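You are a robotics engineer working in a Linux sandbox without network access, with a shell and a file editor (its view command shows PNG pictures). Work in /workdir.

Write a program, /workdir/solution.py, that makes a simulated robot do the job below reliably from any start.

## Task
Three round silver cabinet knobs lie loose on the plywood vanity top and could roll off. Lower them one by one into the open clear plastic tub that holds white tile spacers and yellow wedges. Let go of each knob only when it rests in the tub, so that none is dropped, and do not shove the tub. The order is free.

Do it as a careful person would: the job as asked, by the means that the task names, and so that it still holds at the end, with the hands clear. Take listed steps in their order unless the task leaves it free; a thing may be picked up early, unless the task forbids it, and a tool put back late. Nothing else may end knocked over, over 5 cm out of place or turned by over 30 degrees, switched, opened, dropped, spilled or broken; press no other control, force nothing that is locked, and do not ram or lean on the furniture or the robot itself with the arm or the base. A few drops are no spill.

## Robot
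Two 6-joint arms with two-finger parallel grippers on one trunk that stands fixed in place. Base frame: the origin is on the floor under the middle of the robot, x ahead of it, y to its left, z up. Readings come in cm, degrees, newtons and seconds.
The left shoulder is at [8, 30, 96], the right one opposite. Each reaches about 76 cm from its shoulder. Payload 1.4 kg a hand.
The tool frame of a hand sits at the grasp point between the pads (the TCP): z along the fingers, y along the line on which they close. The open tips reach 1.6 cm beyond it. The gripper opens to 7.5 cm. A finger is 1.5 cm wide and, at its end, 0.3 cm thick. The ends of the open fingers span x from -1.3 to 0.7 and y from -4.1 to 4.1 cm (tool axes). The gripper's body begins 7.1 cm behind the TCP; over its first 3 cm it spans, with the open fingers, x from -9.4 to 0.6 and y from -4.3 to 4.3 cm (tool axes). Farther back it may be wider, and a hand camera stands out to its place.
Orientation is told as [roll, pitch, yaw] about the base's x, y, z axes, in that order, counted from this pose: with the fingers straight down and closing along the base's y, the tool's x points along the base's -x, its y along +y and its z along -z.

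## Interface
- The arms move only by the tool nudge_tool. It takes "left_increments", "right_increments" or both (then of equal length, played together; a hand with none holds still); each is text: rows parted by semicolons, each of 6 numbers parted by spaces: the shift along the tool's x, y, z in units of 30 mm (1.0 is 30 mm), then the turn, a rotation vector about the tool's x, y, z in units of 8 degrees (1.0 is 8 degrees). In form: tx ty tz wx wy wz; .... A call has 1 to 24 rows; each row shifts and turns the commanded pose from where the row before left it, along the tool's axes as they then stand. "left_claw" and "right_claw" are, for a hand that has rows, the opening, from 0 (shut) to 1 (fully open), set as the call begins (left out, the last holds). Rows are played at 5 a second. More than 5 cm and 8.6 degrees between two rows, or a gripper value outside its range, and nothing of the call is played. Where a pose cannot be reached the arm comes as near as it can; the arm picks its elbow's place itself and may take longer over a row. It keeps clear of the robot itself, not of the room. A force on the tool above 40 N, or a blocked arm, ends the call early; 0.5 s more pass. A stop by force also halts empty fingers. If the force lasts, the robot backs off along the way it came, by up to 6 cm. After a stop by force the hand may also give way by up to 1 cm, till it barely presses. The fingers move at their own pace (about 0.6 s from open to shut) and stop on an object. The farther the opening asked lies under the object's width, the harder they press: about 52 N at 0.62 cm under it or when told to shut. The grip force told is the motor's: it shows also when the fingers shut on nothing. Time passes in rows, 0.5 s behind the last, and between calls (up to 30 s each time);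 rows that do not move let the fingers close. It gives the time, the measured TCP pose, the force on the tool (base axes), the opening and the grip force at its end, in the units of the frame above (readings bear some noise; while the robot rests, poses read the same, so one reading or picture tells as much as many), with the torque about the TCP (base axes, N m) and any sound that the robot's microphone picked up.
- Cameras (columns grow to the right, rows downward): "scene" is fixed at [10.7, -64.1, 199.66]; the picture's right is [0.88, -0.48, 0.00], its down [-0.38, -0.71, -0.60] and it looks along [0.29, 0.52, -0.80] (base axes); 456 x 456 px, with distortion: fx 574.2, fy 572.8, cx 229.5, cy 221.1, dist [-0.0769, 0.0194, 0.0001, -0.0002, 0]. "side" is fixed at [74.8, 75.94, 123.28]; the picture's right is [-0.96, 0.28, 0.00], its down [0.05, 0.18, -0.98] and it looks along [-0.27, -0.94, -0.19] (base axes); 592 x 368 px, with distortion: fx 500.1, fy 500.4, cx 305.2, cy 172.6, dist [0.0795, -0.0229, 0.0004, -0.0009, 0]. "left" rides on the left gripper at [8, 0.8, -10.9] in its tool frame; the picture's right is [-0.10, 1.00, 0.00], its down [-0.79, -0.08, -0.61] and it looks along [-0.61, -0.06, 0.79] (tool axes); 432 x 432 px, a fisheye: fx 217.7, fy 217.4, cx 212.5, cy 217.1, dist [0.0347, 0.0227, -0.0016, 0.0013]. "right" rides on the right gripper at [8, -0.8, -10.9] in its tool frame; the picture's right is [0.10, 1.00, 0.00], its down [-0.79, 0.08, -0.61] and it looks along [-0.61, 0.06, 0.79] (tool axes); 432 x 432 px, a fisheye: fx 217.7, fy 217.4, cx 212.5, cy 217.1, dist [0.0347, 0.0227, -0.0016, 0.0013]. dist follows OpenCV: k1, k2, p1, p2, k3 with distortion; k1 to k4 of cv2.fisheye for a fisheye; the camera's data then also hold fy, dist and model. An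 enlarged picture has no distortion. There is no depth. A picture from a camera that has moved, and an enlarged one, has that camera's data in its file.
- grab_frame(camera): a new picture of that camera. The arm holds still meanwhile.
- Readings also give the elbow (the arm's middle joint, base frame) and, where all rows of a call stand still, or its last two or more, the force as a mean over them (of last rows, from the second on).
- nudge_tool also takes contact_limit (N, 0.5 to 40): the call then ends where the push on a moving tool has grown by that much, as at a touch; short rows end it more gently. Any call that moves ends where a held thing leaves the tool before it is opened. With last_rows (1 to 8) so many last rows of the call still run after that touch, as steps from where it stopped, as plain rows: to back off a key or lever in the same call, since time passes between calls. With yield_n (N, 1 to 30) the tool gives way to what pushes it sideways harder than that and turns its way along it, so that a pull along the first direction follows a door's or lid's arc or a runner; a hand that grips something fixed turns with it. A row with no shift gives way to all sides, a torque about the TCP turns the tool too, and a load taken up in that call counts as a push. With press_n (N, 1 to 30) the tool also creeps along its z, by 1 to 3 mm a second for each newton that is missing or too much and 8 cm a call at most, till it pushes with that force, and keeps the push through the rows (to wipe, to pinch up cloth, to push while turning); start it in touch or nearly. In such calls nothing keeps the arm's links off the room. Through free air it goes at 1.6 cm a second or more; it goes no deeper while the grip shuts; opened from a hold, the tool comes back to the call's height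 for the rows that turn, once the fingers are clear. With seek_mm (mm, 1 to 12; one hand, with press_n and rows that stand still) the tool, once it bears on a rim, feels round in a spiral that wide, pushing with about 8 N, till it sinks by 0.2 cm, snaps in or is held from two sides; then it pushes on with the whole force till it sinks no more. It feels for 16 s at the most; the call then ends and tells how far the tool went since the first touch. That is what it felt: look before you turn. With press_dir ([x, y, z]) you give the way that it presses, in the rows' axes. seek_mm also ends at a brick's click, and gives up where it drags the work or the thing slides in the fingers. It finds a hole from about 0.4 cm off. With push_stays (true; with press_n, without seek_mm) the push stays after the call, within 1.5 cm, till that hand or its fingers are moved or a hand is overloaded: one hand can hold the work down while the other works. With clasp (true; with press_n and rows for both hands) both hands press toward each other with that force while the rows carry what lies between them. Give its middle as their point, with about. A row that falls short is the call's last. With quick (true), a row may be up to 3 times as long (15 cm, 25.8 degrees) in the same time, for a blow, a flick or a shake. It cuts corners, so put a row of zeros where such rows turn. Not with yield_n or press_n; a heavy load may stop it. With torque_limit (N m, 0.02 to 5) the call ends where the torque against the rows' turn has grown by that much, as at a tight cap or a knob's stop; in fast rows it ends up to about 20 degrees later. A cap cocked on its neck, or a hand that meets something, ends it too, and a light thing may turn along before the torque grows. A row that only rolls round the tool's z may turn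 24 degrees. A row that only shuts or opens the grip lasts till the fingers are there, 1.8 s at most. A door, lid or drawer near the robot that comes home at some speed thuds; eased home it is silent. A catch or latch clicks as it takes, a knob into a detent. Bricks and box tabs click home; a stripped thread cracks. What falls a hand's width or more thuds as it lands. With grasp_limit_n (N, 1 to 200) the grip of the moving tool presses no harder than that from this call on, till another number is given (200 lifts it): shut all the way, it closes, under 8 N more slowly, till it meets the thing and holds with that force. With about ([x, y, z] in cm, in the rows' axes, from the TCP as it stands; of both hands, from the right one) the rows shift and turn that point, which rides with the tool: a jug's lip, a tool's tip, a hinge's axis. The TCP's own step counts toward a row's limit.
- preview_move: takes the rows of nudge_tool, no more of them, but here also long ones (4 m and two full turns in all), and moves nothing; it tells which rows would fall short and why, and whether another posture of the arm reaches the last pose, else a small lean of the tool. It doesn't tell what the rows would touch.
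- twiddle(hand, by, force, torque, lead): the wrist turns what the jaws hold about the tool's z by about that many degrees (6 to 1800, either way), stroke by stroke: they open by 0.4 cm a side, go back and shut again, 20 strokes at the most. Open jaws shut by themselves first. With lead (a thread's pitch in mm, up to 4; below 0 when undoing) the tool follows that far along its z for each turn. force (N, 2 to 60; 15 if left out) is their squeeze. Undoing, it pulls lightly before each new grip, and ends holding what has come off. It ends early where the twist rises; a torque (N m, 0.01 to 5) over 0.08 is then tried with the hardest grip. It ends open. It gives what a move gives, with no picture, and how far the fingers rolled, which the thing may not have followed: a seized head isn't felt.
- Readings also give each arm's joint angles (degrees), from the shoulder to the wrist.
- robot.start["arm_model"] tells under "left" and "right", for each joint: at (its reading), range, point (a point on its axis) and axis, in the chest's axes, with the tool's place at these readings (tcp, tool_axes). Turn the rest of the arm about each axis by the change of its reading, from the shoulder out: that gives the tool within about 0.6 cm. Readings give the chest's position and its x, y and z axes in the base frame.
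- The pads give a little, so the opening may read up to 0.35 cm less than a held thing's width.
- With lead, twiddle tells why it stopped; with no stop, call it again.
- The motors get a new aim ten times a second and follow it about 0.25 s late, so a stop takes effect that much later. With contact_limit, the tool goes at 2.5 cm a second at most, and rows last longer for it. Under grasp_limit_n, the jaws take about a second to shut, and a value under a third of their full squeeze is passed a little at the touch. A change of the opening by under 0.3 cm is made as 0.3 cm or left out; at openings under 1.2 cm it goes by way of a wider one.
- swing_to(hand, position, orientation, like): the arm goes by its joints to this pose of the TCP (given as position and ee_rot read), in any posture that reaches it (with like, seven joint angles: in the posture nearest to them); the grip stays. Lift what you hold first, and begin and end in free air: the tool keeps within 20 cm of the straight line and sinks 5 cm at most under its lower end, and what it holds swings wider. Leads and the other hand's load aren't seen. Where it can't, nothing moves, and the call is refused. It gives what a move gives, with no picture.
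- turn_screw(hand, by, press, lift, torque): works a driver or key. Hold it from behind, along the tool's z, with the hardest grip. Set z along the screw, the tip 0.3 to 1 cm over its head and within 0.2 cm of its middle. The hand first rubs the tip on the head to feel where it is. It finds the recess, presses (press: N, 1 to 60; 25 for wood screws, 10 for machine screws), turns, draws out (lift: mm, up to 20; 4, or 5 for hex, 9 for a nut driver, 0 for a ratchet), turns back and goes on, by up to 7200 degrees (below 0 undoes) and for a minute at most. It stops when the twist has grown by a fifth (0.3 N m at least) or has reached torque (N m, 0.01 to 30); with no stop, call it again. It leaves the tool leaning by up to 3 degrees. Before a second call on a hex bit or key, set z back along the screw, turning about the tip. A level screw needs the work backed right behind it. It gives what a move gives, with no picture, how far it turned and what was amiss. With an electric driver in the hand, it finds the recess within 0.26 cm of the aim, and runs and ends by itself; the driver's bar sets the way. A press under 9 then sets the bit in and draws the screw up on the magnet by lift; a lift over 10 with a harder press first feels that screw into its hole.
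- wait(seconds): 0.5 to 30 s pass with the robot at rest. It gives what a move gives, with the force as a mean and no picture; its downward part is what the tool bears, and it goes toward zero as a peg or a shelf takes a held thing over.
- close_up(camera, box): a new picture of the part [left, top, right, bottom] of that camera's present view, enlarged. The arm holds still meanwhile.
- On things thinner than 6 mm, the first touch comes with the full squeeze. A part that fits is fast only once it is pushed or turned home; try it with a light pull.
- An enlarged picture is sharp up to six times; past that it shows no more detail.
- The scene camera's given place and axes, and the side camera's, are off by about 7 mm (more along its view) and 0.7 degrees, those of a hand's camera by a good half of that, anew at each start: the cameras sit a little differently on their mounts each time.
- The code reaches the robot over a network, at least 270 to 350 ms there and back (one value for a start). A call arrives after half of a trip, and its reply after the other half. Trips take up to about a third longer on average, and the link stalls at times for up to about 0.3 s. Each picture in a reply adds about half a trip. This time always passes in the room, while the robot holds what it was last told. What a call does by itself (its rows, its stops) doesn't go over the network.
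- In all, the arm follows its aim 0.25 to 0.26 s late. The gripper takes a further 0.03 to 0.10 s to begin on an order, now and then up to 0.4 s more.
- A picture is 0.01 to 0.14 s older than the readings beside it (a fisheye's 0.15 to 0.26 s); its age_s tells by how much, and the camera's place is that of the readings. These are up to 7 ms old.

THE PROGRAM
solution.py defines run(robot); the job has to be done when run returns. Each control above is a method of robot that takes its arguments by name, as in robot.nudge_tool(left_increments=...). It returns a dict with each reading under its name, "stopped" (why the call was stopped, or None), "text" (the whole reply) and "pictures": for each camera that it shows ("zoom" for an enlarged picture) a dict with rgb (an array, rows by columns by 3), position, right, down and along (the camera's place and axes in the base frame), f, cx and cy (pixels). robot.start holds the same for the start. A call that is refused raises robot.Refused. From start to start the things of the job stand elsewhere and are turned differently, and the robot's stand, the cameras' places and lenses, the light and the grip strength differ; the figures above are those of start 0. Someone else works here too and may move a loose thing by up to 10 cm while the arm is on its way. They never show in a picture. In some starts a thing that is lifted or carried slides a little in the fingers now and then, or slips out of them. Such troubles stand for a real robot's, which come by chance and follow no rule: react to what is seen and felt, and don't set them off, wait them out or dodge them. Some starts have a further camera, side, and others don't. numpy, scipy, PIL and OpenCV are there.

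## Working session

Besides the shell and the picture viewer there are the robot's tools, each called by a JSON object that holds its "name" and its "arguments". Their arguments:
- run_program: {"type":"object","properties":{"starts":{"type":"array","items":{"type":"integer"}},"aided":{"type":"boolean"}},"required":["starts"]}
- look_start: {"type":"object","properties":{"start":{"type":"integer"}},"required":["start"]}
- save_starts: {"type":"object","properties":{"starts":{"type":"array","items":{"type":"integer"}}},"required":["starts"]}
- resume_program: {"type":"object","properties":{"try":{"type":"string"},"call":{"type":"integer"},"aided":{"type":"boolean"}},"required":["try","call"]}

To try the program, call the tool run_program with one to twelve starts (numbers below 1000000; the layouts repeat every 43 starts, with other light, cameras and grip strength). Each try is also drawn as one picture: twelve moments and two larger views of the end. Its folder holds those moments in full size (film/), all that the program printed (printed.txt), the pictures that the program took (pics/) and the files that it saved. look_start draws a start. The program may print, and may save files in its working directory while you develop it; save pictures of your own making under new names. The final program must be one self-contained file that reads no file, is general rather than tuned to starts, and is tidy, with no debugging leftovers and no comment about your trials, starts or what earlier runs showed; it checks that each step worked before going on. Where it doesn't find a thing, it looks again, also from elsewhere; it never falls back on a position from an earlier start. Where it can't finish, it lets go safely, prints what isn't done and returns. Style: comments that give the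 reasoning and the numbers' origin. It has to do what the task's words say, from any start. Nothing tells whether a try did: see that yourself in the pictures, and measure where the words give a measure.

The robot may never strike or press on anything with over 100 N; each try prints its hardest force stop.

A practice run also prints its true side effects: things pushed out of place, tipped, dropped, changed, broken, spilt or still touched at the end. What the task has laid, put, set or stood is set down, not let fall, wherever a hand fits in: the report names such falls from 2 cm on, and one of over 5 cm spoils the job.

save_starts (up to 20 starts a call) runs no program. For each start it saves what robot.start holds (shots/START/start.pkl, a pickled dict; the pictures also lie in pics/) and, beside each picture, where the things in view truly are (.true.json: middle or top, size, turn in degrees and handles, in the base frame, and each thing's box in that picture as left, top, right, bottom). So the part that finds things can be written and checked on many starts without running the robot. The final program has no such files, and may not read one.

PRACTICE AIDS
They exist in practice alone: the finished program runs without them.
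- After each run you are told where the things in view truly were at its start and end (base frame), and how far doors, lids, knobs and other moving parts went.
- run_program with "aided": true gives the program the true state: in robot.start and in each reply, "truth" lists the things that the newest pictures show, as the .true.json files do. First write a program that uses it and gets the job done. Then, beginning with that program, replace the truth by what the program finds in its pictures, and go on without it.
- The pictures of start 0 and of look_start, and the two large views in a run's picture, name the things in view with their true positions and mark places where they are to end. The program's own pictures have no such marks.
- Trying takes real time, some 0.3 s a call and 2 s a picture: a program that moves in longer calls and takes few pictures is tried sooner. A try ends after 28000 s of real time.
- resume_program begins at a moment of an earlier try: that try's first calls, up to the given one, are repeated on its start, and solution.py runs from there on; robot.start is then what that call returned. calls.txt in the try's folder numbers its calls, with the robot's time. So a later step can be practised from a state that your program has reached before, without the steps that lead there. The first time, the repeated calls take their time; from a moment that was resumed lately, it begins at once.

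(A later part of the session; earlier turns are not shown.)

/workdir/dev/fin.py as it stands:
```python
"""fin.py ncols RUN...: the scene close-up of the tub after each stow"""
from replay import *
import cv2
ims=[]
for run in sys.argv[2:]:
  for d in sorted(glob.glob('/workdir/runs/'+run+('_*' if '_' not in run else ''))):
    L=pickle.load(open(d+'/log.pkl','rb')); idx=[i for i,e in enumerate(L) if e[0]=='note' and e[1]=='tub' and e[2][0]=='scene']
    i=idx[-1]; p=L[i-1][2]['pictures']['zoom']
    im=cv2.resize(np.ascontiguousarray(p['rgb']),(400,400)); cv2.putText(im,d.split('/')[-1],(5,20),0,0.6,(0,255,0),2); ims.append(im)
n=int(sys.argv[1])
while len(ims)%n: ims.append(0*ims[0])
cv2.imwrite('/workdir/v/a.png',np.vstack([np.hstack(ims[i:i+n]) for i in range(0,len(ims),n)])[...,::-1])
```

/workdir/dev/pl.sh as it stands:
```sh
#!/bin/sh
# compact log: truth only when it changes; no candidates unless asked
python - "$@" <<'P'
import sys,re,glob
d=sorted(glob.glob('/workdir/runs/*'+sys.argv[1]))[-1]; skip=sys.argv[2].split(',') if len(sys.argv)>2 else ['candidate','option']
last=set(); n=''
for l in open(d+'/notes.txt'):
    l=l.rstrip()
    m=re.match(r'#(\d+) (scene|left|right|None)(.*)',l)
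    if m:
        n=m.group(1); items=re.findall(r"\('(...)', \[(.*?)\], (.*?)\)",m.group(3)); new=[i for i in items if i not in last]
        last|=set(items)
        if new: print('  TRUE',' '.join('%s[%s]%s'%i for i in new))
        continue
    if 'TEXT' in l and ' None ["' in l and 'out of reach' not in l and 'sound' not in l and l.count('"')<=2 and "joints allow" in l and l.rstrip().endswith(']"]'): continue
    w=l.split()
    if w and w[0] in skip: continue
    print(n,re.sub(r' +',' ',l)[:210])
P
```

```bash
cd /workdir/dev; ./pl.sh 037_start56 candidate,lower | tail -n +118 | cut -c1-190 | head -70; cat dist.py
```

```text
145  learnt [-1.52 -1.17 0.53] [-1.89 -1.06 2.71]
145  pick right <[ 53.26 -18.29 89.6 ] h-61 t50.0> 0.03
145  via right <[ 53.66 -18.09 95.6 ] h-55 t50.7>
147  sight right <[ 53.19 -18.16 89.59] yaw0 ax[0.4 0.9]> 0.56 <[ 53.35 -17.7 95.83] h-54 t50.1>
147  learnt [-1.51 -1.32 0.54] [-2.25 -0.61 3.2 ]
148  sight right <[ 53.22 -18.23 89.6 ] yaw0 ax[0.1 0.1]> 0.56 <[ 53.35 -17.85 95.84] h-53 t49.7>
148  pick right <[ 53.28 -18.27 89.6 ] h-54 t50.0> -0.80
150  sight right <[ 53.19 -18.27 89.65] yaw0 ax[ 0. -0.3]> 0.54 <[ 53.53 -18.29 92.12] h-51 t50.5>
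157  sight right <[ 53.16 -18.18 89.62] yaw0 ax[-0. -0.1]> 0.53 <[ 53.26 -18.31 91.61] h-51 t50.7>
161  sight right <[ 53.17 -18.12 89.65] yaw0 ax[0.1 0.1]> 0.58 <[ 53.03 -18.3 89.76] h-54 t50.1>
161  rim [-0.19 0.21 -0.23] [-0.18 -0.12 0.11] [ 0.13 0.05 -0.73]
161  shut 2.99
161  shut 2.92
  TRUE cab[54.6, -16.1, 92.8]2
166  held [-0.16 0.03 -0.29] 0.33 0.31 2.92
166  drop [-0.75 -0.8 3.05] <[61.98 -2.7 92.79] h35 t47.5> <[ 61.9 -2.74 100.55] h34 t54.7> 0.30
166  via right <[ 54.97 -7.38 103.55] h34 t58.0>
166  via right <[ 55.29 -7.25 100.55] h34 t54.7>
  TRUE cab[55.8, -5.5, 102.7]9
170  held [-0.14 0.02 -0.28] 0.41 0.39 2.92
171  tub sight <[62.41 -2.48 88.41] yaw-58 ax[ 3.5 -1.2]> 0.72 <[62.97 -2.93 89.6 ] yaw-58 ax[ 0. -0.]> <[ 55.34 -7.26 100.95] h34 t55.2> 1.50
171  learnt [-1.54 -1.56 1.34] [-0.79 -2.56 1.32]
171  drop [-0.75 -0.8 3.05] <[61.98 -2.69 92.82] h35 t47.5> <[ 61.9 -2.73 100.57] h34 t54.7> 0.13
171  via right <[ 61.9 -2.73 100.57] h34 t54.7>
  TRUE cab[62.5, -1.4, 101.6]6
173  tub sight <[63. -2.76 89.9 ] yaw-57 ax[ 0.9 -1. ]> 0.67 <[62.97 -2.93 89.6 ] yaw-58 ax[ 0. -0.]> <[ 61.89 -3.15 100.89] h34 t54.7> 0.82
173  learnt [-1.71 -1.58 1.03] [-0.15 -2.69 0.47]
173  drop [-0.75 -0.8 3.05] <[61.99 -2.7 92.79] h35 t49.0> <[ 61.91 -2.73 100.54] h34 t56.2> -0.03
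  TRUE cab[62.8, -0.7, 98.5]4
176  tub sight <[63.02 -3.09 89.64] yaw-57 ax[ 0.6 -0. ]> 0.73 <[62.97 -2.93 89.6 ] yaw-57 ax[ 0. -0.]> <[62.01 -2.57 97.61] h35 t53.2> 0.00
176  learnt [-1.82 -1.42 0.98] [ 0.03 -3.05 0.24]
  TRUE cab[62.7, -0.7, 96.9]3
178  tub sight <[63.04 -3.08 89.6 ] yaw-58 ax[ 0.1 -0.1]> 0.73 <[62.97 -2.93 89.6 ] yaw-57 ax[ 0. -0.]> <[61.84 -2.55 95.93] h35 t51.8> 0.00
178  learnt [-1.89 -1.27 0.98] [ 0.1 -3.06 0.16]
179  held [-0.1 0.03 -0.28] 1.32 0.24 2.88
179  held [-0.18 -0.49 -1. ] 13.48 0.21 2.88
  TRUE cab[63.0, -0.7, 93.7]11 cab[66.4, 1.2, 93.7]4
191  stowed <[61.75 -2.43 92.85] yaw89 ax[0.5 1.1]> <[61.68 -2.36 92.52] yaw-0 ax[8.1 1.4]> 0.43
192  look 0
192  via right <[ 47.39 -9.52 109.43] h34 t56.3>
192  via right <[ 18.01 -50.76 96.1 ] h-60 t5.0>
198  box <[ 52. -27.75 89.6 ] yaw95 ax[0. 0.]> 0.68
199  tub scene <[62.97 -2.92 89.6 ] yaw-58 ax[ 0. -0.]> 0.50
199  stayed 38.81 0.00
200 >> 3 of 3 knobs were set down in the tub.
from replay import *
import re
from scipy.optimize import linear_sum_assignment as lsa
for run in sys.argv[1:]:
    L=calls(run); first={}; last={}
    for e in L:
        T=e[2].get('truth') or []
        for n in ('levelling wedge','clear plastic tub','screw box','orange rag'):
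            ts=[t for t in T if t['name']==n]
            if ts and len(ts)>=len(first.get(n,[])):
                if len(ts)>len(first.get(n,[])): first[n]=ts
                last[n]=ts
    out=[]
    for n in first:
        a=np.array([t['centre'] for t in first[n]]); b=np.array([t['centre'] for t in last[n]]); D=np.linalg.norm(a[:,None]-b,axis=-1); i,j=lsa(D)
        out.append(n.split()[-1]+' '+' '.join('%.1f/%d/%d'%(D[p,q],(last[n][q].get('yaw',0)-first[n][p].get('yaw',0)+180)%360-180,last[n][q].get('tilt',0)) for p,q in zip(i,j)))
    print(run,' | '.join(out))
```

```bash
cd /workdir/dev; export OMP_NUM_THREADS=1; python dist.py $(ls ../runs | grep ^037); python fin.py 4 $(ls ../runs | grep ^037)
```

```text
037_start54 tub 0.0/0/0 | box 0.0/0/0 | wedge 0.2/1/0 0.1/0/0 0.2/1/4 0.0/0/0 0.0/0/0 | rag 0.0/0/0
037_start56 tub 0.0/0/0 | box 0.3/2/0 | wedge 0.2/0/0 0.0/0/0 0.0/0/0 0.0/0/0 0.0/0/0 | rag 0.0/0/0
037_start58 tub 0.0/0/0 | box 0.0/0/0 | rag 0.0/0/0 | wedge 0.6/1/25 0.5/0/21 1.0/0/3 0.0/0/0 0.0/0/0
037_start59 tub 0.0/0/0 | wedge 0.3/0/0 0.0/1/0 0.3/4/0 0.4/3/0 0.0/0/0 | rag 0.0/0/0 | box 0.0/0/0
037_start60 tub 0.0/0/0 | box 0.0/0/0 | rag 0.0/0/0 | wedge 2.2/179/0 2.5/-177/0 2.4/179/0 2.4/-180/0
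037_start61 tub 0.0/0/0 | box 0.0/0/0 | wedge 0.3/-1/0 0.0/0/0 0.0/0/0 0.1/0/0 0.0/0/0 | rag 0.0/0/0
037_start87 tub 0.0/0/0 | box 0.0/0/0 | wedge 0.0/0/0 0.2/1/0 0.3/3/0 0.0/0/0 0.0/0/0 | rag 0.0/0/0
037_start91 tub 0.0/0/0 | box 0.0/0/0 | wedge 0.2/0/0 0.0/0/0 0.0/0/0 0.3/0/0 0.0/0/0 | rag 0.0/0/0
```

View /workdir/v/a.png

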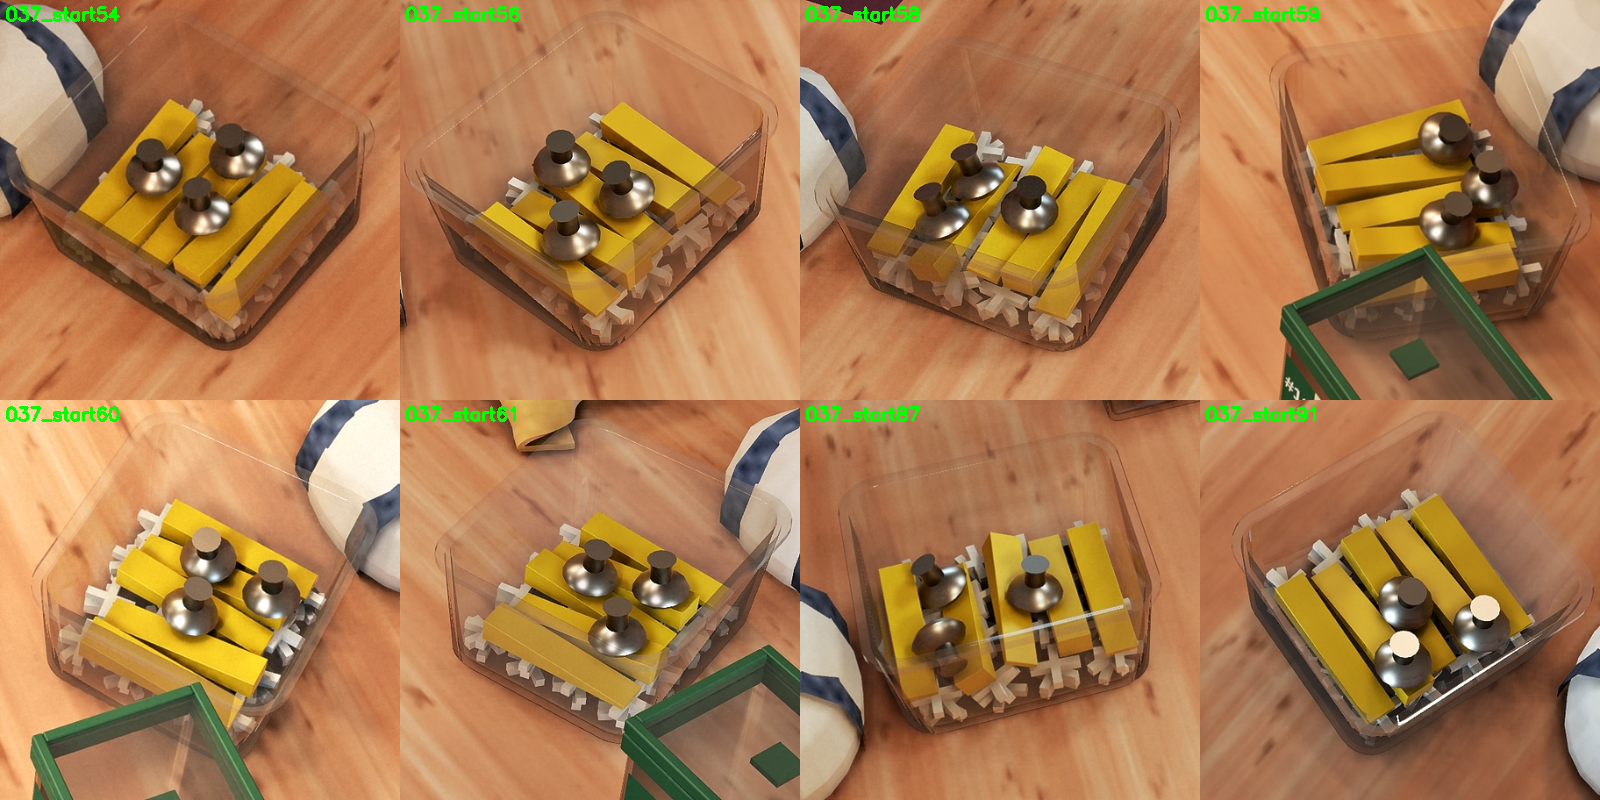

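```bash
cd /workdir/dev; export OMP_NUM_THREADS=1; cat rel2.py; python rel2.py 037 036 034 035 032 028 027 | sort -k3,3 | head -150
```

```text
"""releases: true spot in the tub's frame, slant, movement after release"""
from replay import *
m=load('/workdir/solution.py'); rows=[]
for run in sys.argv[1:]:
  for d in sorted(glob.glob('/workdir/runs/'+run+'_*')):
    L=pickle.load(open(d+'/log.pkl','rb')); tub0=None; last=None; drop=None
    for i,e in enumerate(L):
        if e[0]=='note':
            if e[1]=='tub' and tub0 is None: tub0=m.Pose(*e[2][1])
            if e[1]=='drop': drop=e[2]
            continue
        r=e[2]
        if e[0]=='nudge_tool' and any(k.endswith('claw') and abs(v-3.8/7.5)<.01 for k,v in e[1].items()) and last:
            K=lambda T:[t for t in T if 'knob' in t['name']]
            side='left' if 'left_increments' in e[1] else 'right'; p=np.array(r[side+'_position'])
            a=min(K(last),key=lambda t:np.linalg.norm((t['centre']-p)[:2]))
            nxt=[x[2]['truth'] for x in L[i+1:i+6] if x[0]!='note' and 'truth' in x[2]][0]
            b=min(K(nxt),key=lambda t:np.linalg.norm(np.subtract(t['centre'],a['centre'])))
            t=[t for t in last if 'tub' in t['name']][0]; yaw=t['yaw']; yaw+=90*round((m.bearing(tub0.axes[:,0])-yaw)/90)
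            tub=m.Pose.standing(*t['centre'][:2],yaw); hand=m.Pose(*drop[1]); 
            la,lb=tub.local(np.array(a['centre'])),tub.local(np.array(b['centre']))
            # foot of the knob
            ws=m.Pose.stack(m.wedge_poses()); w=ws[np.abs(la[1]-ws.at[:,1]).argmin()]; al,ac,_=w.local(la)
            h=(m.bearing(hand.axes[:,2])-m.bearing((tub@w).axes[:,0])+180)%360-180
            rows.append((np.linalg.norm(lb-la),d.split('/')[-1],drop[0][:2],la[:2],al,ac,h,a['tilt'],b['tilt'],lb-la))
        if 'truth' in r and any('knob' in t['name'] for t in r['truth']) and any('tub' in t['name'] for t in r['truth']): last=r['truth']
rows.sort(key=lambda r:-r[0])
for r in rows: print('%.1f %-12s plan%s true%s along%+.1f across%+.1f head%+4.0f tilt %3d->%3d %s'%r)
0.1 027_start3   plan[ 1.5 -1.6] true[ 1.73 -1.38] along-1.3 across-1.1 head+103 tilt   1->  2 [0.08 0.05 0.  ]
0.2 027_start2   plan[ 3. -0.] true[3.06 0.27] along+3.0 across+0.4 head -16 tilt   5->  7 [ 0.05 -0.22 -0.1 ]
0.2 027_start4   plan[ 1.5 -0. ] true[ 1.84 -0.02] along+1.8 across+0.0 head  +7 tilt   1->  7 [-0.09  0.05 -0.2 ]
0.2 027_start8   plan[ 3. -0.] true[ 3.25 -0.25] along+3.3 across-0.1 head  -9 tilt  14->  7 [ 0.   0.  -0.2]
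0.3 027_start3   plan[-0.75  1.6 ] true[-1.14  1.76] along+0.8 across+0.6 head +91 tilt  11->  5 [-0.03  0.22 -0.2 ]
0.4 027_start8   plan[-0.75  1.6 ] true[-0.81  1.16] along-0.8 across+1.1 head -87 tilt   9->  6 [ 0.08  0.35 -0.2 ]
0.5 027_start1   plan[-0.75 -0.8 ] true[-0.7 -0.5] along-0.7 across-0.5 head +94 tilt   4->  7 [-0.3  0.2 -0.4]
1.2 027_start2   plan[-0.75 -2.4 ] true[-0.75 -2.6 ] along+1.1 across+0.2 head +94 tilt  13-> 14 [ 0.02 -1.14 -0.5 ]
0.5 027_start8   plan[-1.5 -2.4] true[-1.44 -2.85] along+1.8 across+0.5 head +83 tilt   1-> 14 [-0.01 -0.42 -0.2 ]
2.0 027_start3   plan[-2.25 -2.4 ] true[-2.42 -2.52] along+2.8 across+0.2 head +73 tilt   9-> 46 [-0.49 -1.27 -1.5 ]
0.1 027_start1   plan[-3.   2.4] true[-3.1  2.8] along+2.7 across-0.4 head -70 tilt   8->  7 [ 0.   0.  -0.1]
0.0 027_start2   plan[0.  1.6] true[0.26 1.99] along-0.6 across+0.4 head-177 tilt   6->  7 [0. 0. 0.]
0.2 027_start4   plan[0. 4.] true[0.15 4.07] along+0.4 across-0.7 head +98 tilt 113->110 [-0.19 -0.12  0.  ]
0.3 027_start1   plan[0.75 2.4 ] true[1.  2.7] along-1.4 across-0.3 head -98 tilt   9->  7 [ 0.2 -0.2 -0.2]
1.3 027_start4   plan[3.75 4.  ] true[3.95 3.84] along+4.2 across-1.0 head +14 tilt  90->142 [-0.26 -0.66 -1.1 ]
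0.0 034_start55  plan[ 0.75 -3.2 ] true[ 0.94 -3.14] along-0.6 across+0.7 head +91 tilt   9-> 10 [0. 0. 0.]
0.1 028_start11  plan[ 3. -0.] true[ 3.3 -0. ] along+3.3 across+0.1 head +22 tilt   3->  7 [-0.1  0.  -0.1]
0.1 028_start13  plan[ 3. -0.] true[3.19 0.01] along+3.2 across+0.1 head +13 tilt   6->  7 [-0.08  0.05 -0.1 ]
0.1 032_start52  plan[ 0.75 -1.6 ] true[ 1.16 -1.76] along-0.8 across-0.7 head-171 tilt   6->  6 [ 0.  -0.1  0. ]
0.1 034_start57  plan[ 0.75 -3.2 ] true[ 0.89 -3.33] along-0.6 across+0.9 head+162 tilt   1->  6 [-0.1  -0.01 -0.1 ]
0.1 034_start57  plan[ 3. -0.] true[ 3.23 -0.22] along+3.2 across-0.1 head -18 tilt   9->  7 [ 0.   0.  -0.1]
0.1 036_start45  plan[ 3. -0.] true[3.13 0.2 ] along+3.1 across+0.3 head -17 tilt   5->  7 [-0.1   0.02 -0.1 ]
0.1 036_start46  plan[ 3. -0.] true[2.91 0.1 ] along+2.9 across+0.2 head -19 tilt 104->107 [ 0.   0.  -0.1]
0.1 037_start54  plan[ 3. -0.] true[ 3.1 -0.1] along+3.1 across+0.0 head +22 tilt   6->  7 [ 0.   0.1 -0.1]
0.2 028_start15  plan[ 3. -0.] true[ 3.4  -0.02] along+3.4 across+0.1 head +22 tilt  11->  7 [0.01 0.2  0.  ]
0.2 028_start17  plan[ 1.5 -0. ] true[ 1.28 -0.81] along+1.3 across-0.8 head -85 tilt   1->  7 [ 0.08 -0.06 -0.2 ]
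0.2 036_start50  plan[ 0. -0.] true[-0.21 -0.09] along-0.2 across-0.1 head+178 tilt   2->  7 [-0.1   0.01 -0.2 ]
0.2 036_start51  plan[ 3. -0.] true[ 3.1  -0.25] along+3.1 across-0.1 head -10 tilt  14->  7 [ 0.07 -0.07 -0.2 ]
0.2 037_start56  plan[ 3. -0.] true[ 3.   -0.11] along+3.0 across-0.0 head +10 tilt  18->  7 [ 0.05  0.08 -0.2 ]
0.2 037_start59  plan[ 3.75 -0.  ] true[ 4.08 -0.15] along+4.1 across-0.0 head +20 tilt  16->  7 [-0.12  0.07 -0.2 ]
0.2 037_start60  plan[ 0.75 -3.2 ] true[ 0.62 -3.  ] along-0.3 across+0.6 head +95 tilt   4-> 12 [0.13 0.15 0.  ]
0.2 037_start61  plan[ 1.5 -0.8] true[ 1.42 -0.76] along+1.4 across-0.7 head -77 tilt   4->  7 [-0.04 -0.09 -0.2 ]
0.3 032_start57  plan[ 2.25 -0.  ] true[ 2.62 -0.17] along+2.6 across-0.1 head  +2 tilt   0->  7 [-0.21  0.08 -0.2 ]
0.3 034_start48  plan[ 0. -0.] true[ 0.22 -0.04] along+0.2 across-0.0 head+172 tilt   5->  7 [-0.19 -0.06 -0.2 ]
0.3 036_start49  plan[ 0. -0.] true[0.14 0.17] along+0.1 across+0.2 head +94 tilt  10->  7 [-0.15  0.24 -0.2 ]
0.4 032_start55  plan[ 0.75 -2.4 ] true[ 0.17 -3.31] along+0.2 across+0.9 head +92 tilt  20->  7 [ 0.32 -0.02 -0.2 ]
0.4 032_start62  plan[ 0. -0.] true[-0.1  0.3] along-0.1 across+0.3 head +85 tilt   8->  7 [-0.2 -0.2 -0.3]
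0.4 034_start86  plan[ 2.25 -0.  ] true[2.4  0.07] along+2.4 across+0.2 head +83 tilt  12->  7 [-0.11  0.19 -0.3 ]
0.4 034_start95  plan[ 3.75 -0.  ] true[3.79 0.23] along+3.8 across+0.4 head -16 tilt  13->  7 [ 0.1  0.  -0.4]
0.4 036_start45  plan[ 1.5 -3.2] true[ 1.87 -3.25] along-1.5 across+0.8 head+162 tilt   6-> 16 [ 0.19  0.36 -0.1 ]
0.4 037_start58  plan[ 0.  -0.8] true[ 0.07 -0.8 ] along+0.1 across-0.8 head +98 tilt   1-> 12 [ 0.09 -0.4   0.  ]
0.5 028_start18  plan[ 1.5 -0.8] true[ 1.72 -0.84] along+1.7 across-0.8 head -77 tilt 108->116 [ 0.21 -0.29 -0.3 ]
0.5 032_start55  plan[ 2.25 -0.  ] true[ 1.95 -0.25] along+2.0 across-0.2 head -80 tilt   3->  7 [ 0.41 -0.06 -0.2 ]
0.5 037_start59  plan[ 0.75 -1.6 ] true[ 0.9  -1.83] along-0.5 across-0.6 head-170 tilt   8-> 11 [ 0.3  -0.33 -0.2 ]
0.5 037_start91  plan[ 0. -0.] true[-0.19 -0.06] along-0.2 across-0.1 head-180 tilt   7->  7 [-0.35  0.1  -0.3 ]
0.6 028_start12  plan[ 1.5 -1.6] true[ 0.96 -1.9 ] along-0.6 across-0.5 head+111 tilt   7-> 12 [ 0.22 -0.52 -0.2 ]
0.6 034_start95  plan[ 2.25 -4.  ] true[ 2.23 -3.82] along+2.7 across+1.0 head -28 tilt  16-> 21 [ 0.08  0.5  -0.3 ]
0.7 037_start87  plan[ 0.  -0.8] true[-0.3 -1.1] along-0.3 across-1.1 head +85 tilt   1-> 10 [ 0.1 -0.6 -0.4]
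0.9 032_start52  plan[ 3. -4.] true[ 3.14 -4.09] along+3.6 across+0.7 head -18 tilt  21-> 23 [ 0.18  0.71 -0.6 ]
1.8 036_start44  plan[ 0.75 -0.  ] true[0.8 0.4] along+0.8 across+0.4 head +91 tilt   6-> 87 [-0.5  1.1 -1.4]
3.1 036_start53  plan[ 3. -0.] true[3.2  0.03] along+3.2 across+0.1 head +28 tilt 109->103 [-3.02 -0.71 -0.5 ]
0.1 028_start11  plan[-0.75  3.2 ] true[-0.8  3.7] along-0.6 across-1.1 head +93 tilt   6->  1 [ 0.   0.1 -0.1]
0.1 034_start57  plan[-0.75  1.6 ] true[-0.52  1.36] along+0.2 across+1.0 head+180 tilt   5->  5 [-0.01  0.1   0.  ]
0.1 036_start45  plan[-0.75  1.6 ] true[-0.49  1.77] along+0.1 across+0.6 head-180 tilt   2->  5 [ 0.02  0.1  -0.1 ]
0.1 037_start54  plan[-0.75 -0.8 ] true[-0.8 -0.8] along-0.8 across-0.8 head +92 tilt   3->  7 [ 0.   0.1 -0.1]
0.2 037_start56  plan[-0.75 -0.8 ] true[-1.01 -0.67] along-1.0 across-0.7 head +95 tilt   3-> 11 [ 0.05  0.08 -0.2 ]
0.3 036_start51  plan[-0.75  1.6 ] true[-1.01  1.38] along+0.6 across+1.0 head +90 tilt  11->  7 [ 0.08  0.21 -0.2 ]
0.3 036_start53  plan[-0.75  2.4 ] true[-0.77  2.49] along+0.4 across-0.1 head -84 tilt   1->  7 [-0.22  0.04 -0.2 ]
0.3 037_start56  plan[-0.75  3.2 ] true[-0.65  3.12] along+0.3 across-0.7 head -87 tilt  24->  4 [-0.03  0.14 -0.3 ]
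0.4 027_start10  plan[-0.75 -1.6 ] true[-0.87 -1.04] along-0.8 across-1.1 head +85 tilt  10->  7 [ 0.19 -0.36 -0.1 ]
0.4 028_start11  plan[-0.75 -0.  ] true[-0.7  0.1] along-0.7 across+0.1 head +92 tilt   2->  7 [ 0.   0.2 -0.3]
0.4 028_start15  plan[-0.75 -0.  ] true[-0.59  0.22] along-0.6 across+0.2 head+100 tilt   2->  7 [-0.11 -0.2  -0.3 ]
0.7 036_start47  plan[-0.75 -2.4 ] true[-0.55 -1.76] along+0.9 across-0.6 head -88 tilt  19->  7 [ 0.42 -0.47 -0.4 ]
0.8 032_start48  plan[-0.75 -0.  ] true[-1.07  0.09] along-1.1 across+0.1 head+172 tilt   9->  7 [-0.66  0.11 -0.4 ]
0.2 028_start13  plan[-1.5  2.4] true[-1.41  2.65] along+1.0 across-0.2 head -85 tilt   8->  7 [ 0.05  0.08 -0.2 ]
0.2 034_start86  plan[-1.5 -0. ] true[-1.51  0.09] along-1.5 across+0.0 head +93 tilt   7->  7 [-0.11  0.09 -0.2 ]
0.2 036_start46  plan[-1.5  1.6] true[-1.4  1.6] along+1.0 across+0.8 head +81 tilt  13->  7 [ 0.03  0.14 -0.2 ]
0.2 036_start51  plan[-1.5 -2.4] true[-1.64 -2.49] along+2.0 across+0.2 head +82 tilt   1->  7 [ 0.    0.14 -0.2 ]
0.9 032_start43  plan[-1.5  0.8] true[-1.58  1.09] along-1.6 across+1.0 head +93 tilt   6->  7 [ 0.16 -0.89 -0.2 ]
0.0 028_start12  plan[-2.25  2.4 ] true[-2.33  2.24] along+2.0 across+0.2 head -10 tilt   5->  7 [0. 0. 0.]
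0.0 037_start61  plan[-2.25  2.4 ] true[-2.08  2.4 ] along+1.7 across-0.0 head  -8 tilt   7->  7 [0. 0. 0.]
0.1 028_start17  plan[-2.25  1.6 ] true[-2.63  1.69] along+2.3 across+0.7 head  -4 tilt  15->  7 [-0.08  0.06 -0.1 ]
0.1 028_start18  plan[-2.25 -2.4 ] true[-2.6  -2.32] along+3.0 across+0.0 head +23 tilt   5->  7 [ 0.09 -0.04 -0.1 ]
0.1 036_start50  plan[-2.25  2.4 ] true[-2.41  2.32] along+2.0 across+0.1 head -15 tilt   9->  7 [0.01 0.1  0.  ]
0.1 037_start61  plan[-2.25 -2.4 ] true[-2.18 -2.05] along+2.6 across-0.3 head +24 tilt   3->  7 [ 0.09 -0.04 -0.1 ]
0.2 036_start46  plan[-2.25 -2.4 ] true[-2.36 -2.25] along+2.7 across-0.1 head +73 tilt   9->  7 [ 0.05 -0.08 -0.2 ]
0.2 036_start47  plan[-2.25  2.4 ] true[-1.79  2.3 ] along+1.4 across+0.1 head -70 tilt   5->  7 [-0.14 -0.04 -0.2 ]
0.6 036_start44  plan[-2.25  2.4 ] true[-2.1  2.5] along+1.7 across-0.1 head -71 tilt   4-> 11 [ 0.1  0.6 -0.2]
0.9 036_start50  plan[-2.25 -2.4 ] true[-2.38 -2.44] along+2.7 across+0.1 head  +8 tilt  13-> 20 [-0.26 -0.78 -0.4 ]
1.0 028_start17  plan[-2.25 -2.4 ] true[-2.76 -3.29] along+3.1 across+1.0 head +75 tilt   1-> 20 [ 0.09 -0.99 -0.3 ]
1.5 037_start58  plan[-2.25  2.4 ] true[-2.32  2.38] along+1.9 across+0.0 head -74 tilt   7-> 23 [ 0.45  1.29 -0.7 ]
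1.6 037_start87  plan[-2.25  2.4 ] true[-2.8  2.6] along+2.4 across-0.2 head -69 tilt  90-> 99 [-0.3  1.4 -0.8]
0.1 027_start10  plan[-3.   2.4] true[-3.38  2.2 ] along+3.0 across+0.2 head -23 tilt  11->  7 [-0.03  0.1  -0.1 ]
0.1 028_start12  plan[-3.  -2.4] true[-3.13 -2.4 ] along+3.5 across+0.1 head +12 tilt  14->  7 [-0.04 -0.09 -0.1 ]
0.2 032_start55  plan[-3.   2.4] true[-2.74  2.29] along+2.4 across+0.1 head -10 tilt  17->  7 [ 0.   0.  -0.2]
0.2 034_start48  plan[-3.   2.4] true[-3.29  2.58] along+2.9 across-0.2 head -22 tilt   3->  7 [ 0.11 -0.09 -0.2 ]
0.2 034_start55  plan[-3.   2.4] true[-2.87  2.24] along+2.5 across+0.2 head -10 tilt  15->  7 [ 0.04  0.09 -0.2 ]
0.2 035_start48  plan[-3.   2.4] true[-3.17  2.17] along+2.8 across+0.2 head -20 tilt  16->  7 [-0.12  0.07 -0.2 ]
0.2 035_start48  plan[-3.  -2.4] true[-2.91 -2.46] along+3.3 across+0.2 head +12 tilt  18->  7 [-0.1  -0.03 -0.2 ]
0.2 037_start60  plan[-3.  -2.4] true[-3.21 -2.27] along+3.6 across-0.0 head +17 tilt  15->  7 [-0.14 -0.01 -0.1 ]
0.2 037_start91  plan[-3.   2.4] true[-3.01  2.32] along+2.6 across+0.1 head -22 tilt  13->  7 [-0.12  0.07 -0.2 ]
0.3 032_start62  plan[-3.   2.4] true[-2.8  2.4] along+2.4 across-0.0 head -72 tilt  17->  7 [ 0.1  0.1 -0.3]
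1.2 032_start43  plan[-3.   3.2] true[-2.84  3.41] along+2.5 across-1.0 head -79 tilt  19-> 14 [ 0.24  0.92 -0.7 ]
0.1 037_start91  plan[-3.75 -2.4 ] true[-3.83 -2.53] along+4.2 across+0.3 head  +0 tilt  16->  7 [-0.1  -0.03 -0.1 ]
0.3 032_start48  plan[-3.75  3.2 ] true[-3.76  4.08] along-3.5 across-0.7 head+159 tilt  18->  7 [-0.12  0.07 -0.3 ]
1.6 032_start48  plan[-3.75 -3.2 ] true[-3.81 -3.26] along+4.2 across+1.0 head +12 tilt  18-> 16 [-0.75 -0.96 -1.  ]
0.0 037_start60  plan[0.  0.8] true[-0.07  0.85] along-0.1 across+0.8 head -95 tilt   6->  6 [0. 0. 0.]
0.1 037_start54  plan[0.  3.2] true[-0.1  3.2] along-0.3 across-0.8 head -90 tilt   2->  3 [-0.1  0.   0. ]
0.2 028_start15  plan[0.  3.2] true[0.22 3.49] along-0.6 across-1.1 head -82 tilt   7->  5 [-0.1  0.1 -0.1]
1.3 032_start57  plan[0.  3.2] true[3.42 2.21] along-3.8 across+0.2 head-170 tilt   4->  7 [ 0.26  0.42 -1.2 ]
0.1 036_start49  plan[0.75 3.2 ] true[0.86 3.29] along-1.2 across-0.9 head -88 tilt  17-> 10 [ 0.   0.  -0.1]
0.4 034_start55  plan[0.75 0.8 ] true[0.6  0.94] along+0.6 across+1.0 head -90 tilt   3->  6 [-0.35 -0.07 -0.2 ]
0.9 034_start86  plan[0.75 4.  ] true[1.04 3.78] along+1.3 across-1.0 head +90 tilt  21->  7 [-0.1  -0.01 -0.9 ]
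0.9 034_start95  plan[0.75 2.4 ] true[1.01 2.54] along-1.4 across-0.1 head-178 tilt  11->  7 [ 0.71 -0.38 -0.4 ]
0.1 032_start62  plan[1.5 3.2] true[1.4 3.5] along-1.8 across-1.1 head -97 tilt  14-> 14 [-0.1  0.   0. ]
0.5 037_start58  plan[1.5 2.4] true[1.48 2.35] along-1.9 across+0.1 head-111 tilt   5-> 14 [ 0.21  0.29 -0.4 ]
0.7 027_start10  plan[1.5 1.6] true[1.61 2.09] along-2.0 across+0.3 head-106 tilt   4->  7 [ 0.06  0.53 -0.4 ]
0.3 036_start53  plan[2.25 4.8 ] true[2.14 5.07] along+2.4 across+0.2 head +84 tilt   9->  7 [-0.12  0.07 -0.3 ]
0.6 028_start13  plan[2.25 4.  ] true[2.54 4.07] along+2.8 across-0.8 head +30 tilt  17-> 33 [ 0.04 -0.5  -0.3 ]
0.6 037_start87  plan[2.25 2.4 ] true[2.1 2.4] along-2.5 across+0.0 head-107 tilt  12->  7 [ 0.4  0.3 -0.3]
0.8 037_start59  plan[2.25 4.  ] true[2.25 3.77] along+2.5 across-1.1 head +28 tilt  15-> 27 [ 0.39 -0.62 -0.4 ]
0.9 036_start47  plan[2.25 0.8 ] true[2.21 1.03] along+2.2 across+1.1 head +17 tilt   2-> 22 [ 0.31  0.74 -0.3 ]
1.0 036_start44  plan[2.25 2.4 ] true[2.2 2.7] along-2.6 across-0.3 head-108 tilt  11-> 19 [ 0.2  0.9 -0.5]
1.1 032_start43  plan[2.25 0.8 ] true[2.25 0.76] along+2.2 across+0.8 head +83 tilt  14->  7 [ 0.27  0.42 -1.  ]
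0.5 032_start52  plan[3.  0.8] true[3.27 0.91] along+3.2 across+1.0 head  -6 tilt   7-> 29 [ 0.09  0.4  -0.3 ]
0.4 034_start105 plan[ 2.25 -0.  ] true[ 2.2 -0. ] along+2.2 across+0.1 head +83 tilt  11->  7 [-0.1  0.3 -0.3]
0.2 034_start105 plan[-1.5 -0. ] true[-1.5  0.1] along-1.5 across+0.0 head +93 tilt   2->  7 [ 0.  -0.1 -0.2]
0.8 034_start105 plan[0.  3.2] true[0.1 3.4] along-0.5 across-1.0 head -84 tilt  20->  6 [-0.2  0.4 -0.7]
```

```bash
cd /workdir/dev; ./pl.sh 037_start58 candidate,via,learnt,box,sight,rim,shut,pick | cut -c1-170 | head -120
```

```text
  TRUE cab[41.9, 8.0, 90.8]0 cle[59.7, -0.3, 93.5]-88.0 cab[48.4, -7.3, 90.8]0 cab[58.1, 12.3, 90.8]0
1  mount left True [-0.09 0.01 0.64]
5  mount right True [-0.04 -0.26 0.47]
11  tub scene <[61.02 -0.92 89.6 ] yaw-88 ax[ 0. -0.]> 0.67
14  ways <[59.2 11.88 89.6 ] yaw0 ax[0. 0.]> [('left', None, 1.36), ('right', None, -inf)]
14  ways <[49.67 -8.08 89.6 ] yaw0 ax[0. 0.]> [('left', None, 0.87), ('right', None, 1.58)]
14  ways <[42.91 7.38 89.6 ] yaw-0 ax[ 0. -0.]> [('left', None, 1.39), ('right', None, 1.9)]
14  task <[59.2 11.88 89.6 ] yaw0 ax[0. 0.]> left None [1.5 2.4 2.95] 0 65.96
14  task <[49.67 -8.08 89.6 ] yaw0 ax[0. 0.]> right None [-2.25 2.4 3.17] 0 65.41
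14  task <[42.91 7.38 89.6 ] yaw-0 ax[ 0. -0.]> right None [ 0. -0.8 2.95] 0 61.54
  TRUE cab[57.7, 12.4, 91.2]1
38  held [-0.26 0.01 -0.16] 1.06 0.37 3.02
38  ways <[49.67 -8.08 89.6 ] yaw0 ax[0. 0.]> [('left', None, 0.87), ('right', None, 1.58)]
38  ways <[42.91 7.38 89.6 ] yaw-0 ax[ 0. -0.]> [('left', None, 1.88), ('right', None, 1.95)]
38  drop [0. 2.4 2.88] <[63.47 -0.83 92.82] h1 t50.5> <[ 63.39 -0.78 100.74] h-2 t56.6> 1.56
  TRUE cab[54.2, 0.2, 101.7]19
42  held [-0.26 0.01 -0.15] 0.22 0.37 3.02
43  tub sight <[59.97 -2.38 89.3 ] yaw-92 ax[3.3 4.6]> 0.77 <[61.02 -0.92 89.6 ] yaw-88 ax[ 0. -0.]> <[ 55.29 -0.45 100.69] h-2 t56.3> 1.50
43  ways <[49.67 -8.08 89.6 ] yaw0 ax[0. 0.]> [('left', None, 0.64), ('right', None, 1.43)]
43  ways <[42.91 7.38 89.6 ] yaw-0 ax[ 0. -0.]> [('left', None, 1.66), ('right', None, 2.01)]
43  drop [1.5 2.4 2.95] <[63.35 -2.54 92.84] h-19 t47.5> <[ 63.27 -2.49 100.69] h-20 t54.4> 0.92
  TRUE cab[61.3, -2.9, 101.5]13
45  tub sight <[61.68 0.12 90.13] yaw-93 ax[-1. 0.4]> 0.72 <[61.02 -0.92 89.6 ] yaw-93 ax[ 0. -0.]> <[ 63.02 -2.55 100.99] h-21 t54.6> 0.80
45  drop [1.5 2.4 2.95] <[63.32 -2.55 92.81] h-19 t46.0> <[ 63.24 -2.5 100.66] h-21 t52.9> 1.03
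  TRUE cab[61.8, -1.6, 97.7]8
48  tub sight <[61.11 -0.99 89.55] yaw-93 ax[-0.3 0.4]> 0.69 <[61.02 -0.92 89.6 ] yaw-93 ax[ 0. -0.]> <[63.13 -2.42 96.62] h-20 t49.1> 0.00
  TRUE cab[62.0, -1.7, 97.6]9
50  tub sight <[61.03 -0.92 89.49] yaw-93 ax[0.1 0.4]> 0.67 <[61.02 -0.92 89.6 ] yaw-93 ax[ 0. -0.]> <[63.24 -2.48 96.49] h-20 t48.9> 0.00
51  held [-0.24 0.01 -0.17] 0.44 0.33 3.02
51  lower [63.23 -2.52 96.59] [ 0.23 -0.08 -0.04] 3.73 0.00
51  lower [63.35 -2.55 95.23] [ 0.13 -0.06 0.31] 2.40 0.05
51  lower [63.37 -2.61 94.82] [ 0.11 0. -0.07] 1.99 0.04
51  lower [63.37 -2.52 94.07] [ 0.11 -0.09 0.02] 1.26 0.01
51  lower [63.43 -2.58 93.81] [ 0.04 -0.02 -0.14] 1.00 0.08
51  lower [63.35 -2.57 93.63] [ 0.11 -0.04 -0.29] 0.82 0.01
51  lower [63.38 -2.57 93.14] [ 0.08 -0.03 -0.08] 0.34 0.03
51  lower [63.46 -2.59 92.54] [-0.01 -0. 0.32] -0.24 0.12
  TRUE cab[62.4, -1.9, 93.2]14
62  stowed <[63.54 -2.62 92.44] yaw52 ax[-4.8 2.7]> <[63.91 -2.68 92.01] yaw0 ax[ 4.6 -5.7]> 0.45
63  look 0
68  tub scene <[61.07 -0.99 89.6 ] yaw-88 ax[ 0. -0.]> 0.38
68  stayed 70.75 0.00
70  ways <[49.67 -8.08 89.6 ] yaw0 ax[0. 0.]> [('left', None, 1.01), ('right', None, 1.04)]
70  ways <[42.91 7.39 89.6 ] yaw-0 ax[ 0. -0.]> [('left', None, 1.16), ('right', None, 1.1)]
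70  task <[49.67 -8.08 89.6 ] yaw0 ax[0. 0.]> right None [-2.25 2.4 3.17] 0 65.48
70  task <[42.91 7.39 89.6 ] yaw-0 ax[ 0. -0.]> right None [ 0.75 -0.8 3.03] 0 61.19
  TRUE cab[45.5, -0.7, 90.9]0
74  tub sight <[61.8 0.62 90.26] yaw-87 ax[-0.3 -0.6]> 0.60 <[61.02 -0.92 89.6 ] yaw-93 ax[ 0. -0.]> <[47.34 -6.49 96.01] h7 t51.4> 2.50
75  other <[49.25 -6.89 93.2 ] h10 t69.2> 0.15 0.16
75 >> Setback: the knob is not where it was.
81  tub scene <[61.07 -0.98 89.6 ] yaw-88 ax[ 0. -0.]> 0.38
81  stayed 70.94 0.00
83  ways <[46.66 -1.39 89.6 ] yaw0 ax[0. 0.]> [('left', None, 1.04), ('right', None, 1.09)]
83  ways <[42.91 7.38 89.6 ] yaw-0 ax[ 0. -0.]> [('left', None, 1.05), ('right', None, 1.09)]
83  task <[46.66 -1.39 89.6 ] yaw0 ax[0. 0.]> right None [-2.25 2.4 3.17] 0 65.40
83  task <[42.91 7.38 89.6 ] yaw-0 ax[ 0. -0.]> left None [ 0. -0.8 2.95] 0 62.45
  TRUE cab[45.6, -0.6, 92.4]1
103  held [-0.33 0.03 -0.05] 0.52 0.32 2.85
103  ways <[42.91 7.38 89.6 ] yaw-0 ax[ 0. -0.]> [('left', None, 1.05), ('right', None, 1.23)]
103  drop [-2.25 2.4 3.17] <[63.2 1.39 93.07] h18 t47.5> <[ 63.11 1.33 100.7 ] h19 t54.3> 1.18
  TRUE cab[54.2, -0.4, 101.7]15
107  held [-0.33 0.01 -0.06] 0.69 0.33 2.85
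108  tub sight <[61.19 -1.3 89.76] yaw-88 ax[-1. 0.4]> 0.58 <[61.02 -0.92 89.6 ] yaw-87 ax[ 0. -0.]> <[ 55.57 -1.39 100.9 ] h19 t54.2> 1.50
108  ways <[42.91 7.38 89.6 ] yaw-0 ax[ 0. -0.]> [('left', None, 1.14), ('right', None, 1.26)]
108  drop [-2.25 2.4 3.17] <[63.25 1.36 93.07] h18 t47.5> <[ 63.16 1.31 100.7 ] h19 t54.3> 1.19
  TRUE cab[61.7, 1.9, 101.8]15
110  tub sight <[60.81 -1.09 90.06] yaw-87 ax[-1.4 -0.9]> 0.59 <[61.02 -0.92 89.6 ] yaw-88 ax[ 0. -0.]> <[ 63.02 1.18 100.95] h19 t54.3> 0.80
110  drop [-2.25 2.4 3.17] <[63.14 1.42 93.01] h18 t44.5> <[ 63.05 1.37 100.64] h19 t51.3> 1.23
  TRUE cab[61.3, 1.8, 99.4]11
113  tub sight <[61.25 -0.78 89.47] yaw-87 ax[-0.3 -0.1]> 0.50 <[61.02 -0.92 89.6 ] yaw-87 ax[ 0. -0.]> <[62.98 1.35 97.93] h19 t48.3> 0.00
  TRUE cab[61.7, 2.0, 97.2]9
115  tub sight <[61.12 -0.87 89.58] yaw-88 ax[0.3 0.3]> 0.51 <[61.02 -0.92 89.6 ] yaw-87 ax[ 0. -0.]> <[63.21 1.51 95.9 ] h18 t46.6> 0.00
116  held [-0.35 0.02 -0.02] 0.22 0.40 2.85
116  lower [63.09 1.44 95.92] [ 0.07 0.05 -0.2 ] 2.85 0.00
116  lower [63.14 1.43 95.11] [ 0.03 0.06 -0.34] 2.05 0.02
116  lower [63.07 1.41 94.21] [ 0.09 0.07 -0.12] 1.17 -0.02
116  lower [63.1 1.38 93.89] [ 0.06 0.09 -0.2 ] 0.86 -0.00
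116  lower [63.06 1.38 93.32] [0.09 0.09 0.09] 0.29 -0.03
116  lower [63.09 1.38 93.26] [ 0.06 0.09 -0.05] 0.23 0.00
116  lower [63.02 1.37 93.16] [ 0.12 0.1 -0.16] 0.14 -0.06
116  lower [63.06 1.42 93.19] [ 0.08 0.04 -0.38] 0.16 -0.00
116  lower [62.99 1.33 92.71] [ 0.14 0.13 -0.1 ] -0.31 -0.08
116  lower [63.07 1.36 92.8 ] [ 0.05 0.09 -0.39] -0.22 0.01
116  lower [63.31 1.49 92.63] [-0.2 -0.04 -0.42] -0.40 0.28
  TRUE cab[63.3, 1.7, 93.3]23 cab[62.8, -1.8, 93.0]21
129  stowed <[63.55 1.59 92.49] yaw-17 ax[-4.8 -1.7]> <[64.46 0.46 92.98] h80 t67.9> 0.21
130  look 0
137  tub scene <[62.07 -0.99 89.6 ] yaw-89 ax[ 0. -0.]> 0.39
137  stayed 60.12 0.00
138  ways <[42.91 7.38 89.6 ] yaw-0 ax[ 0. -0.]> [('left', None, 0.81), ('right', None, 1.2)]
138  task <[42.91 7.38 89.6 ] yaw-0 ax[ 0. -0.]> right None [ 0. -0.8 2.95] 0 61.54
  TRUE cab[41.7, 8.1, 92.1]1
155  held [-0.26 0.02 -0.06] 0.11 0.42 2.98
155  drop [ 0. -0.8 2.95] <[60.05 -0.99 92.77] h8 t38.5> <[ 59.97 -1.04 100.62] h11 t45.6> 1.02
  TRUE cab[50.4, -1.6, 101.4]5
159  held [-0.26 0.01 -0.07] 0.22 0.39 2.96
160  tub sight <[61.39 -1.25 89.4 ] yaw-89 ax[-1.3 0.3]> 0.61 <[61.02 -0.92 89.6 ] yaw-88 ax[ 0. -0.]> <[ 51.78 -2.6 100.35] h12 t44.7> 1.50
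160  drop [ 0. -0.8 2.95] <[60.06 -0.96 92.77] h8 t38.5> <[ 59.98 -1.01 100.62] h11 t45.6> 1.05
  TRUE cab[58.6, -0.2, 101.7]7
162  tub sight <[60.78 -1.06 90.13] yaw-88 ax[-1. 0.1]> 0.49 <[61.02 -0.92 89.6 ] yaw-89 ax[ 0. -0.]> <[ 59.81 -1. 101.03] h11 t45.7> 0.85
162  drop [ 0. -0.8 2.95] <[60.04 -0.97 92.81] h8 t37.0> <[ 59.95 -1.02 100.66] h11 t44.1> 1.15
  TRUE cab[58.4, -0.4, 98.8]3
165  tub sight <[61.19 -0.9 89.49] yaw-88 ax[ 0.3 -0. ]> 0.58 <[61.02 -0.92 89.6 ] yaw-88 ax[ 0. -0.]> <[59.97 -1.03 97.57] h10 t41.1> 0.00
  TRUE cab[58.6, -0.3, 96.9]1
167  tub sight <[61.09 -0.91 89.53] yaw-88 ax[ 0.7 -0. ]> 0.56 <[61.02 -0.92 89.6 ] yaw-88 ax[ 0. -0.]> <[59.95 -0.93 95.73] h9 t39.4> 0.00
168  held [-0.24 0.01 -0.07] 0.11 0.37 2.94
168  lower [59.82 -0.93 95.79] [ 0.19 -0.08 -0.18] 3.03 0.00
168  lower [59.87 -1.11 94.76] [ 0.13 0.09 -0.15] 1.99 0.01
168  lower [59.93 -1.04 94.46] [ 0.07 0.01 -0.51] 1.68 0.08
168  lower [59.79 -1.12 93.55] [ 0.19 0.09 -0.16] 0.75 -0.04
168  lower [59.81 -0.99 93.19] [ 0.16 -0.05 -0.05] 0.39 0.00
168  lower [59.85 -1.07 93.12] [ 0.12 0.02 -0.18] 0.31 0.03
168  lower [59.87 -1.11 92.93] [ 0.09 0.06 -0.19] 0.12 0.05
168  lower [59.87 -1.09 92.94] [ 0.08 0.03 -0.4 ] 0.13 0.05
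168  lower [59.87 -0.99 92.72] [ 0.07 -0.07 -0.38] -0.09 0.06
168  lower [60.04 -1.07 92.67] [-0.11 0. -0.53] -0.14 0.22
  TRUE cab[58.5, -0.5, 93.8]12 cab[63.2, 1.7, 93.3]19 cab[63.2, -1.8, 93.0]18
181  stowed <[60.17 -1.04 92.47] yaw-38 ax[2.5 0.6]> <[59.69 -1.02 92.84] yaw-0 ax[-9.3 -0.4]> 0.51
182  look 0
188  tub scene <[62. -0.91 89.6 ] yaw-88 ax[ 0. -0.]> 0.42
```

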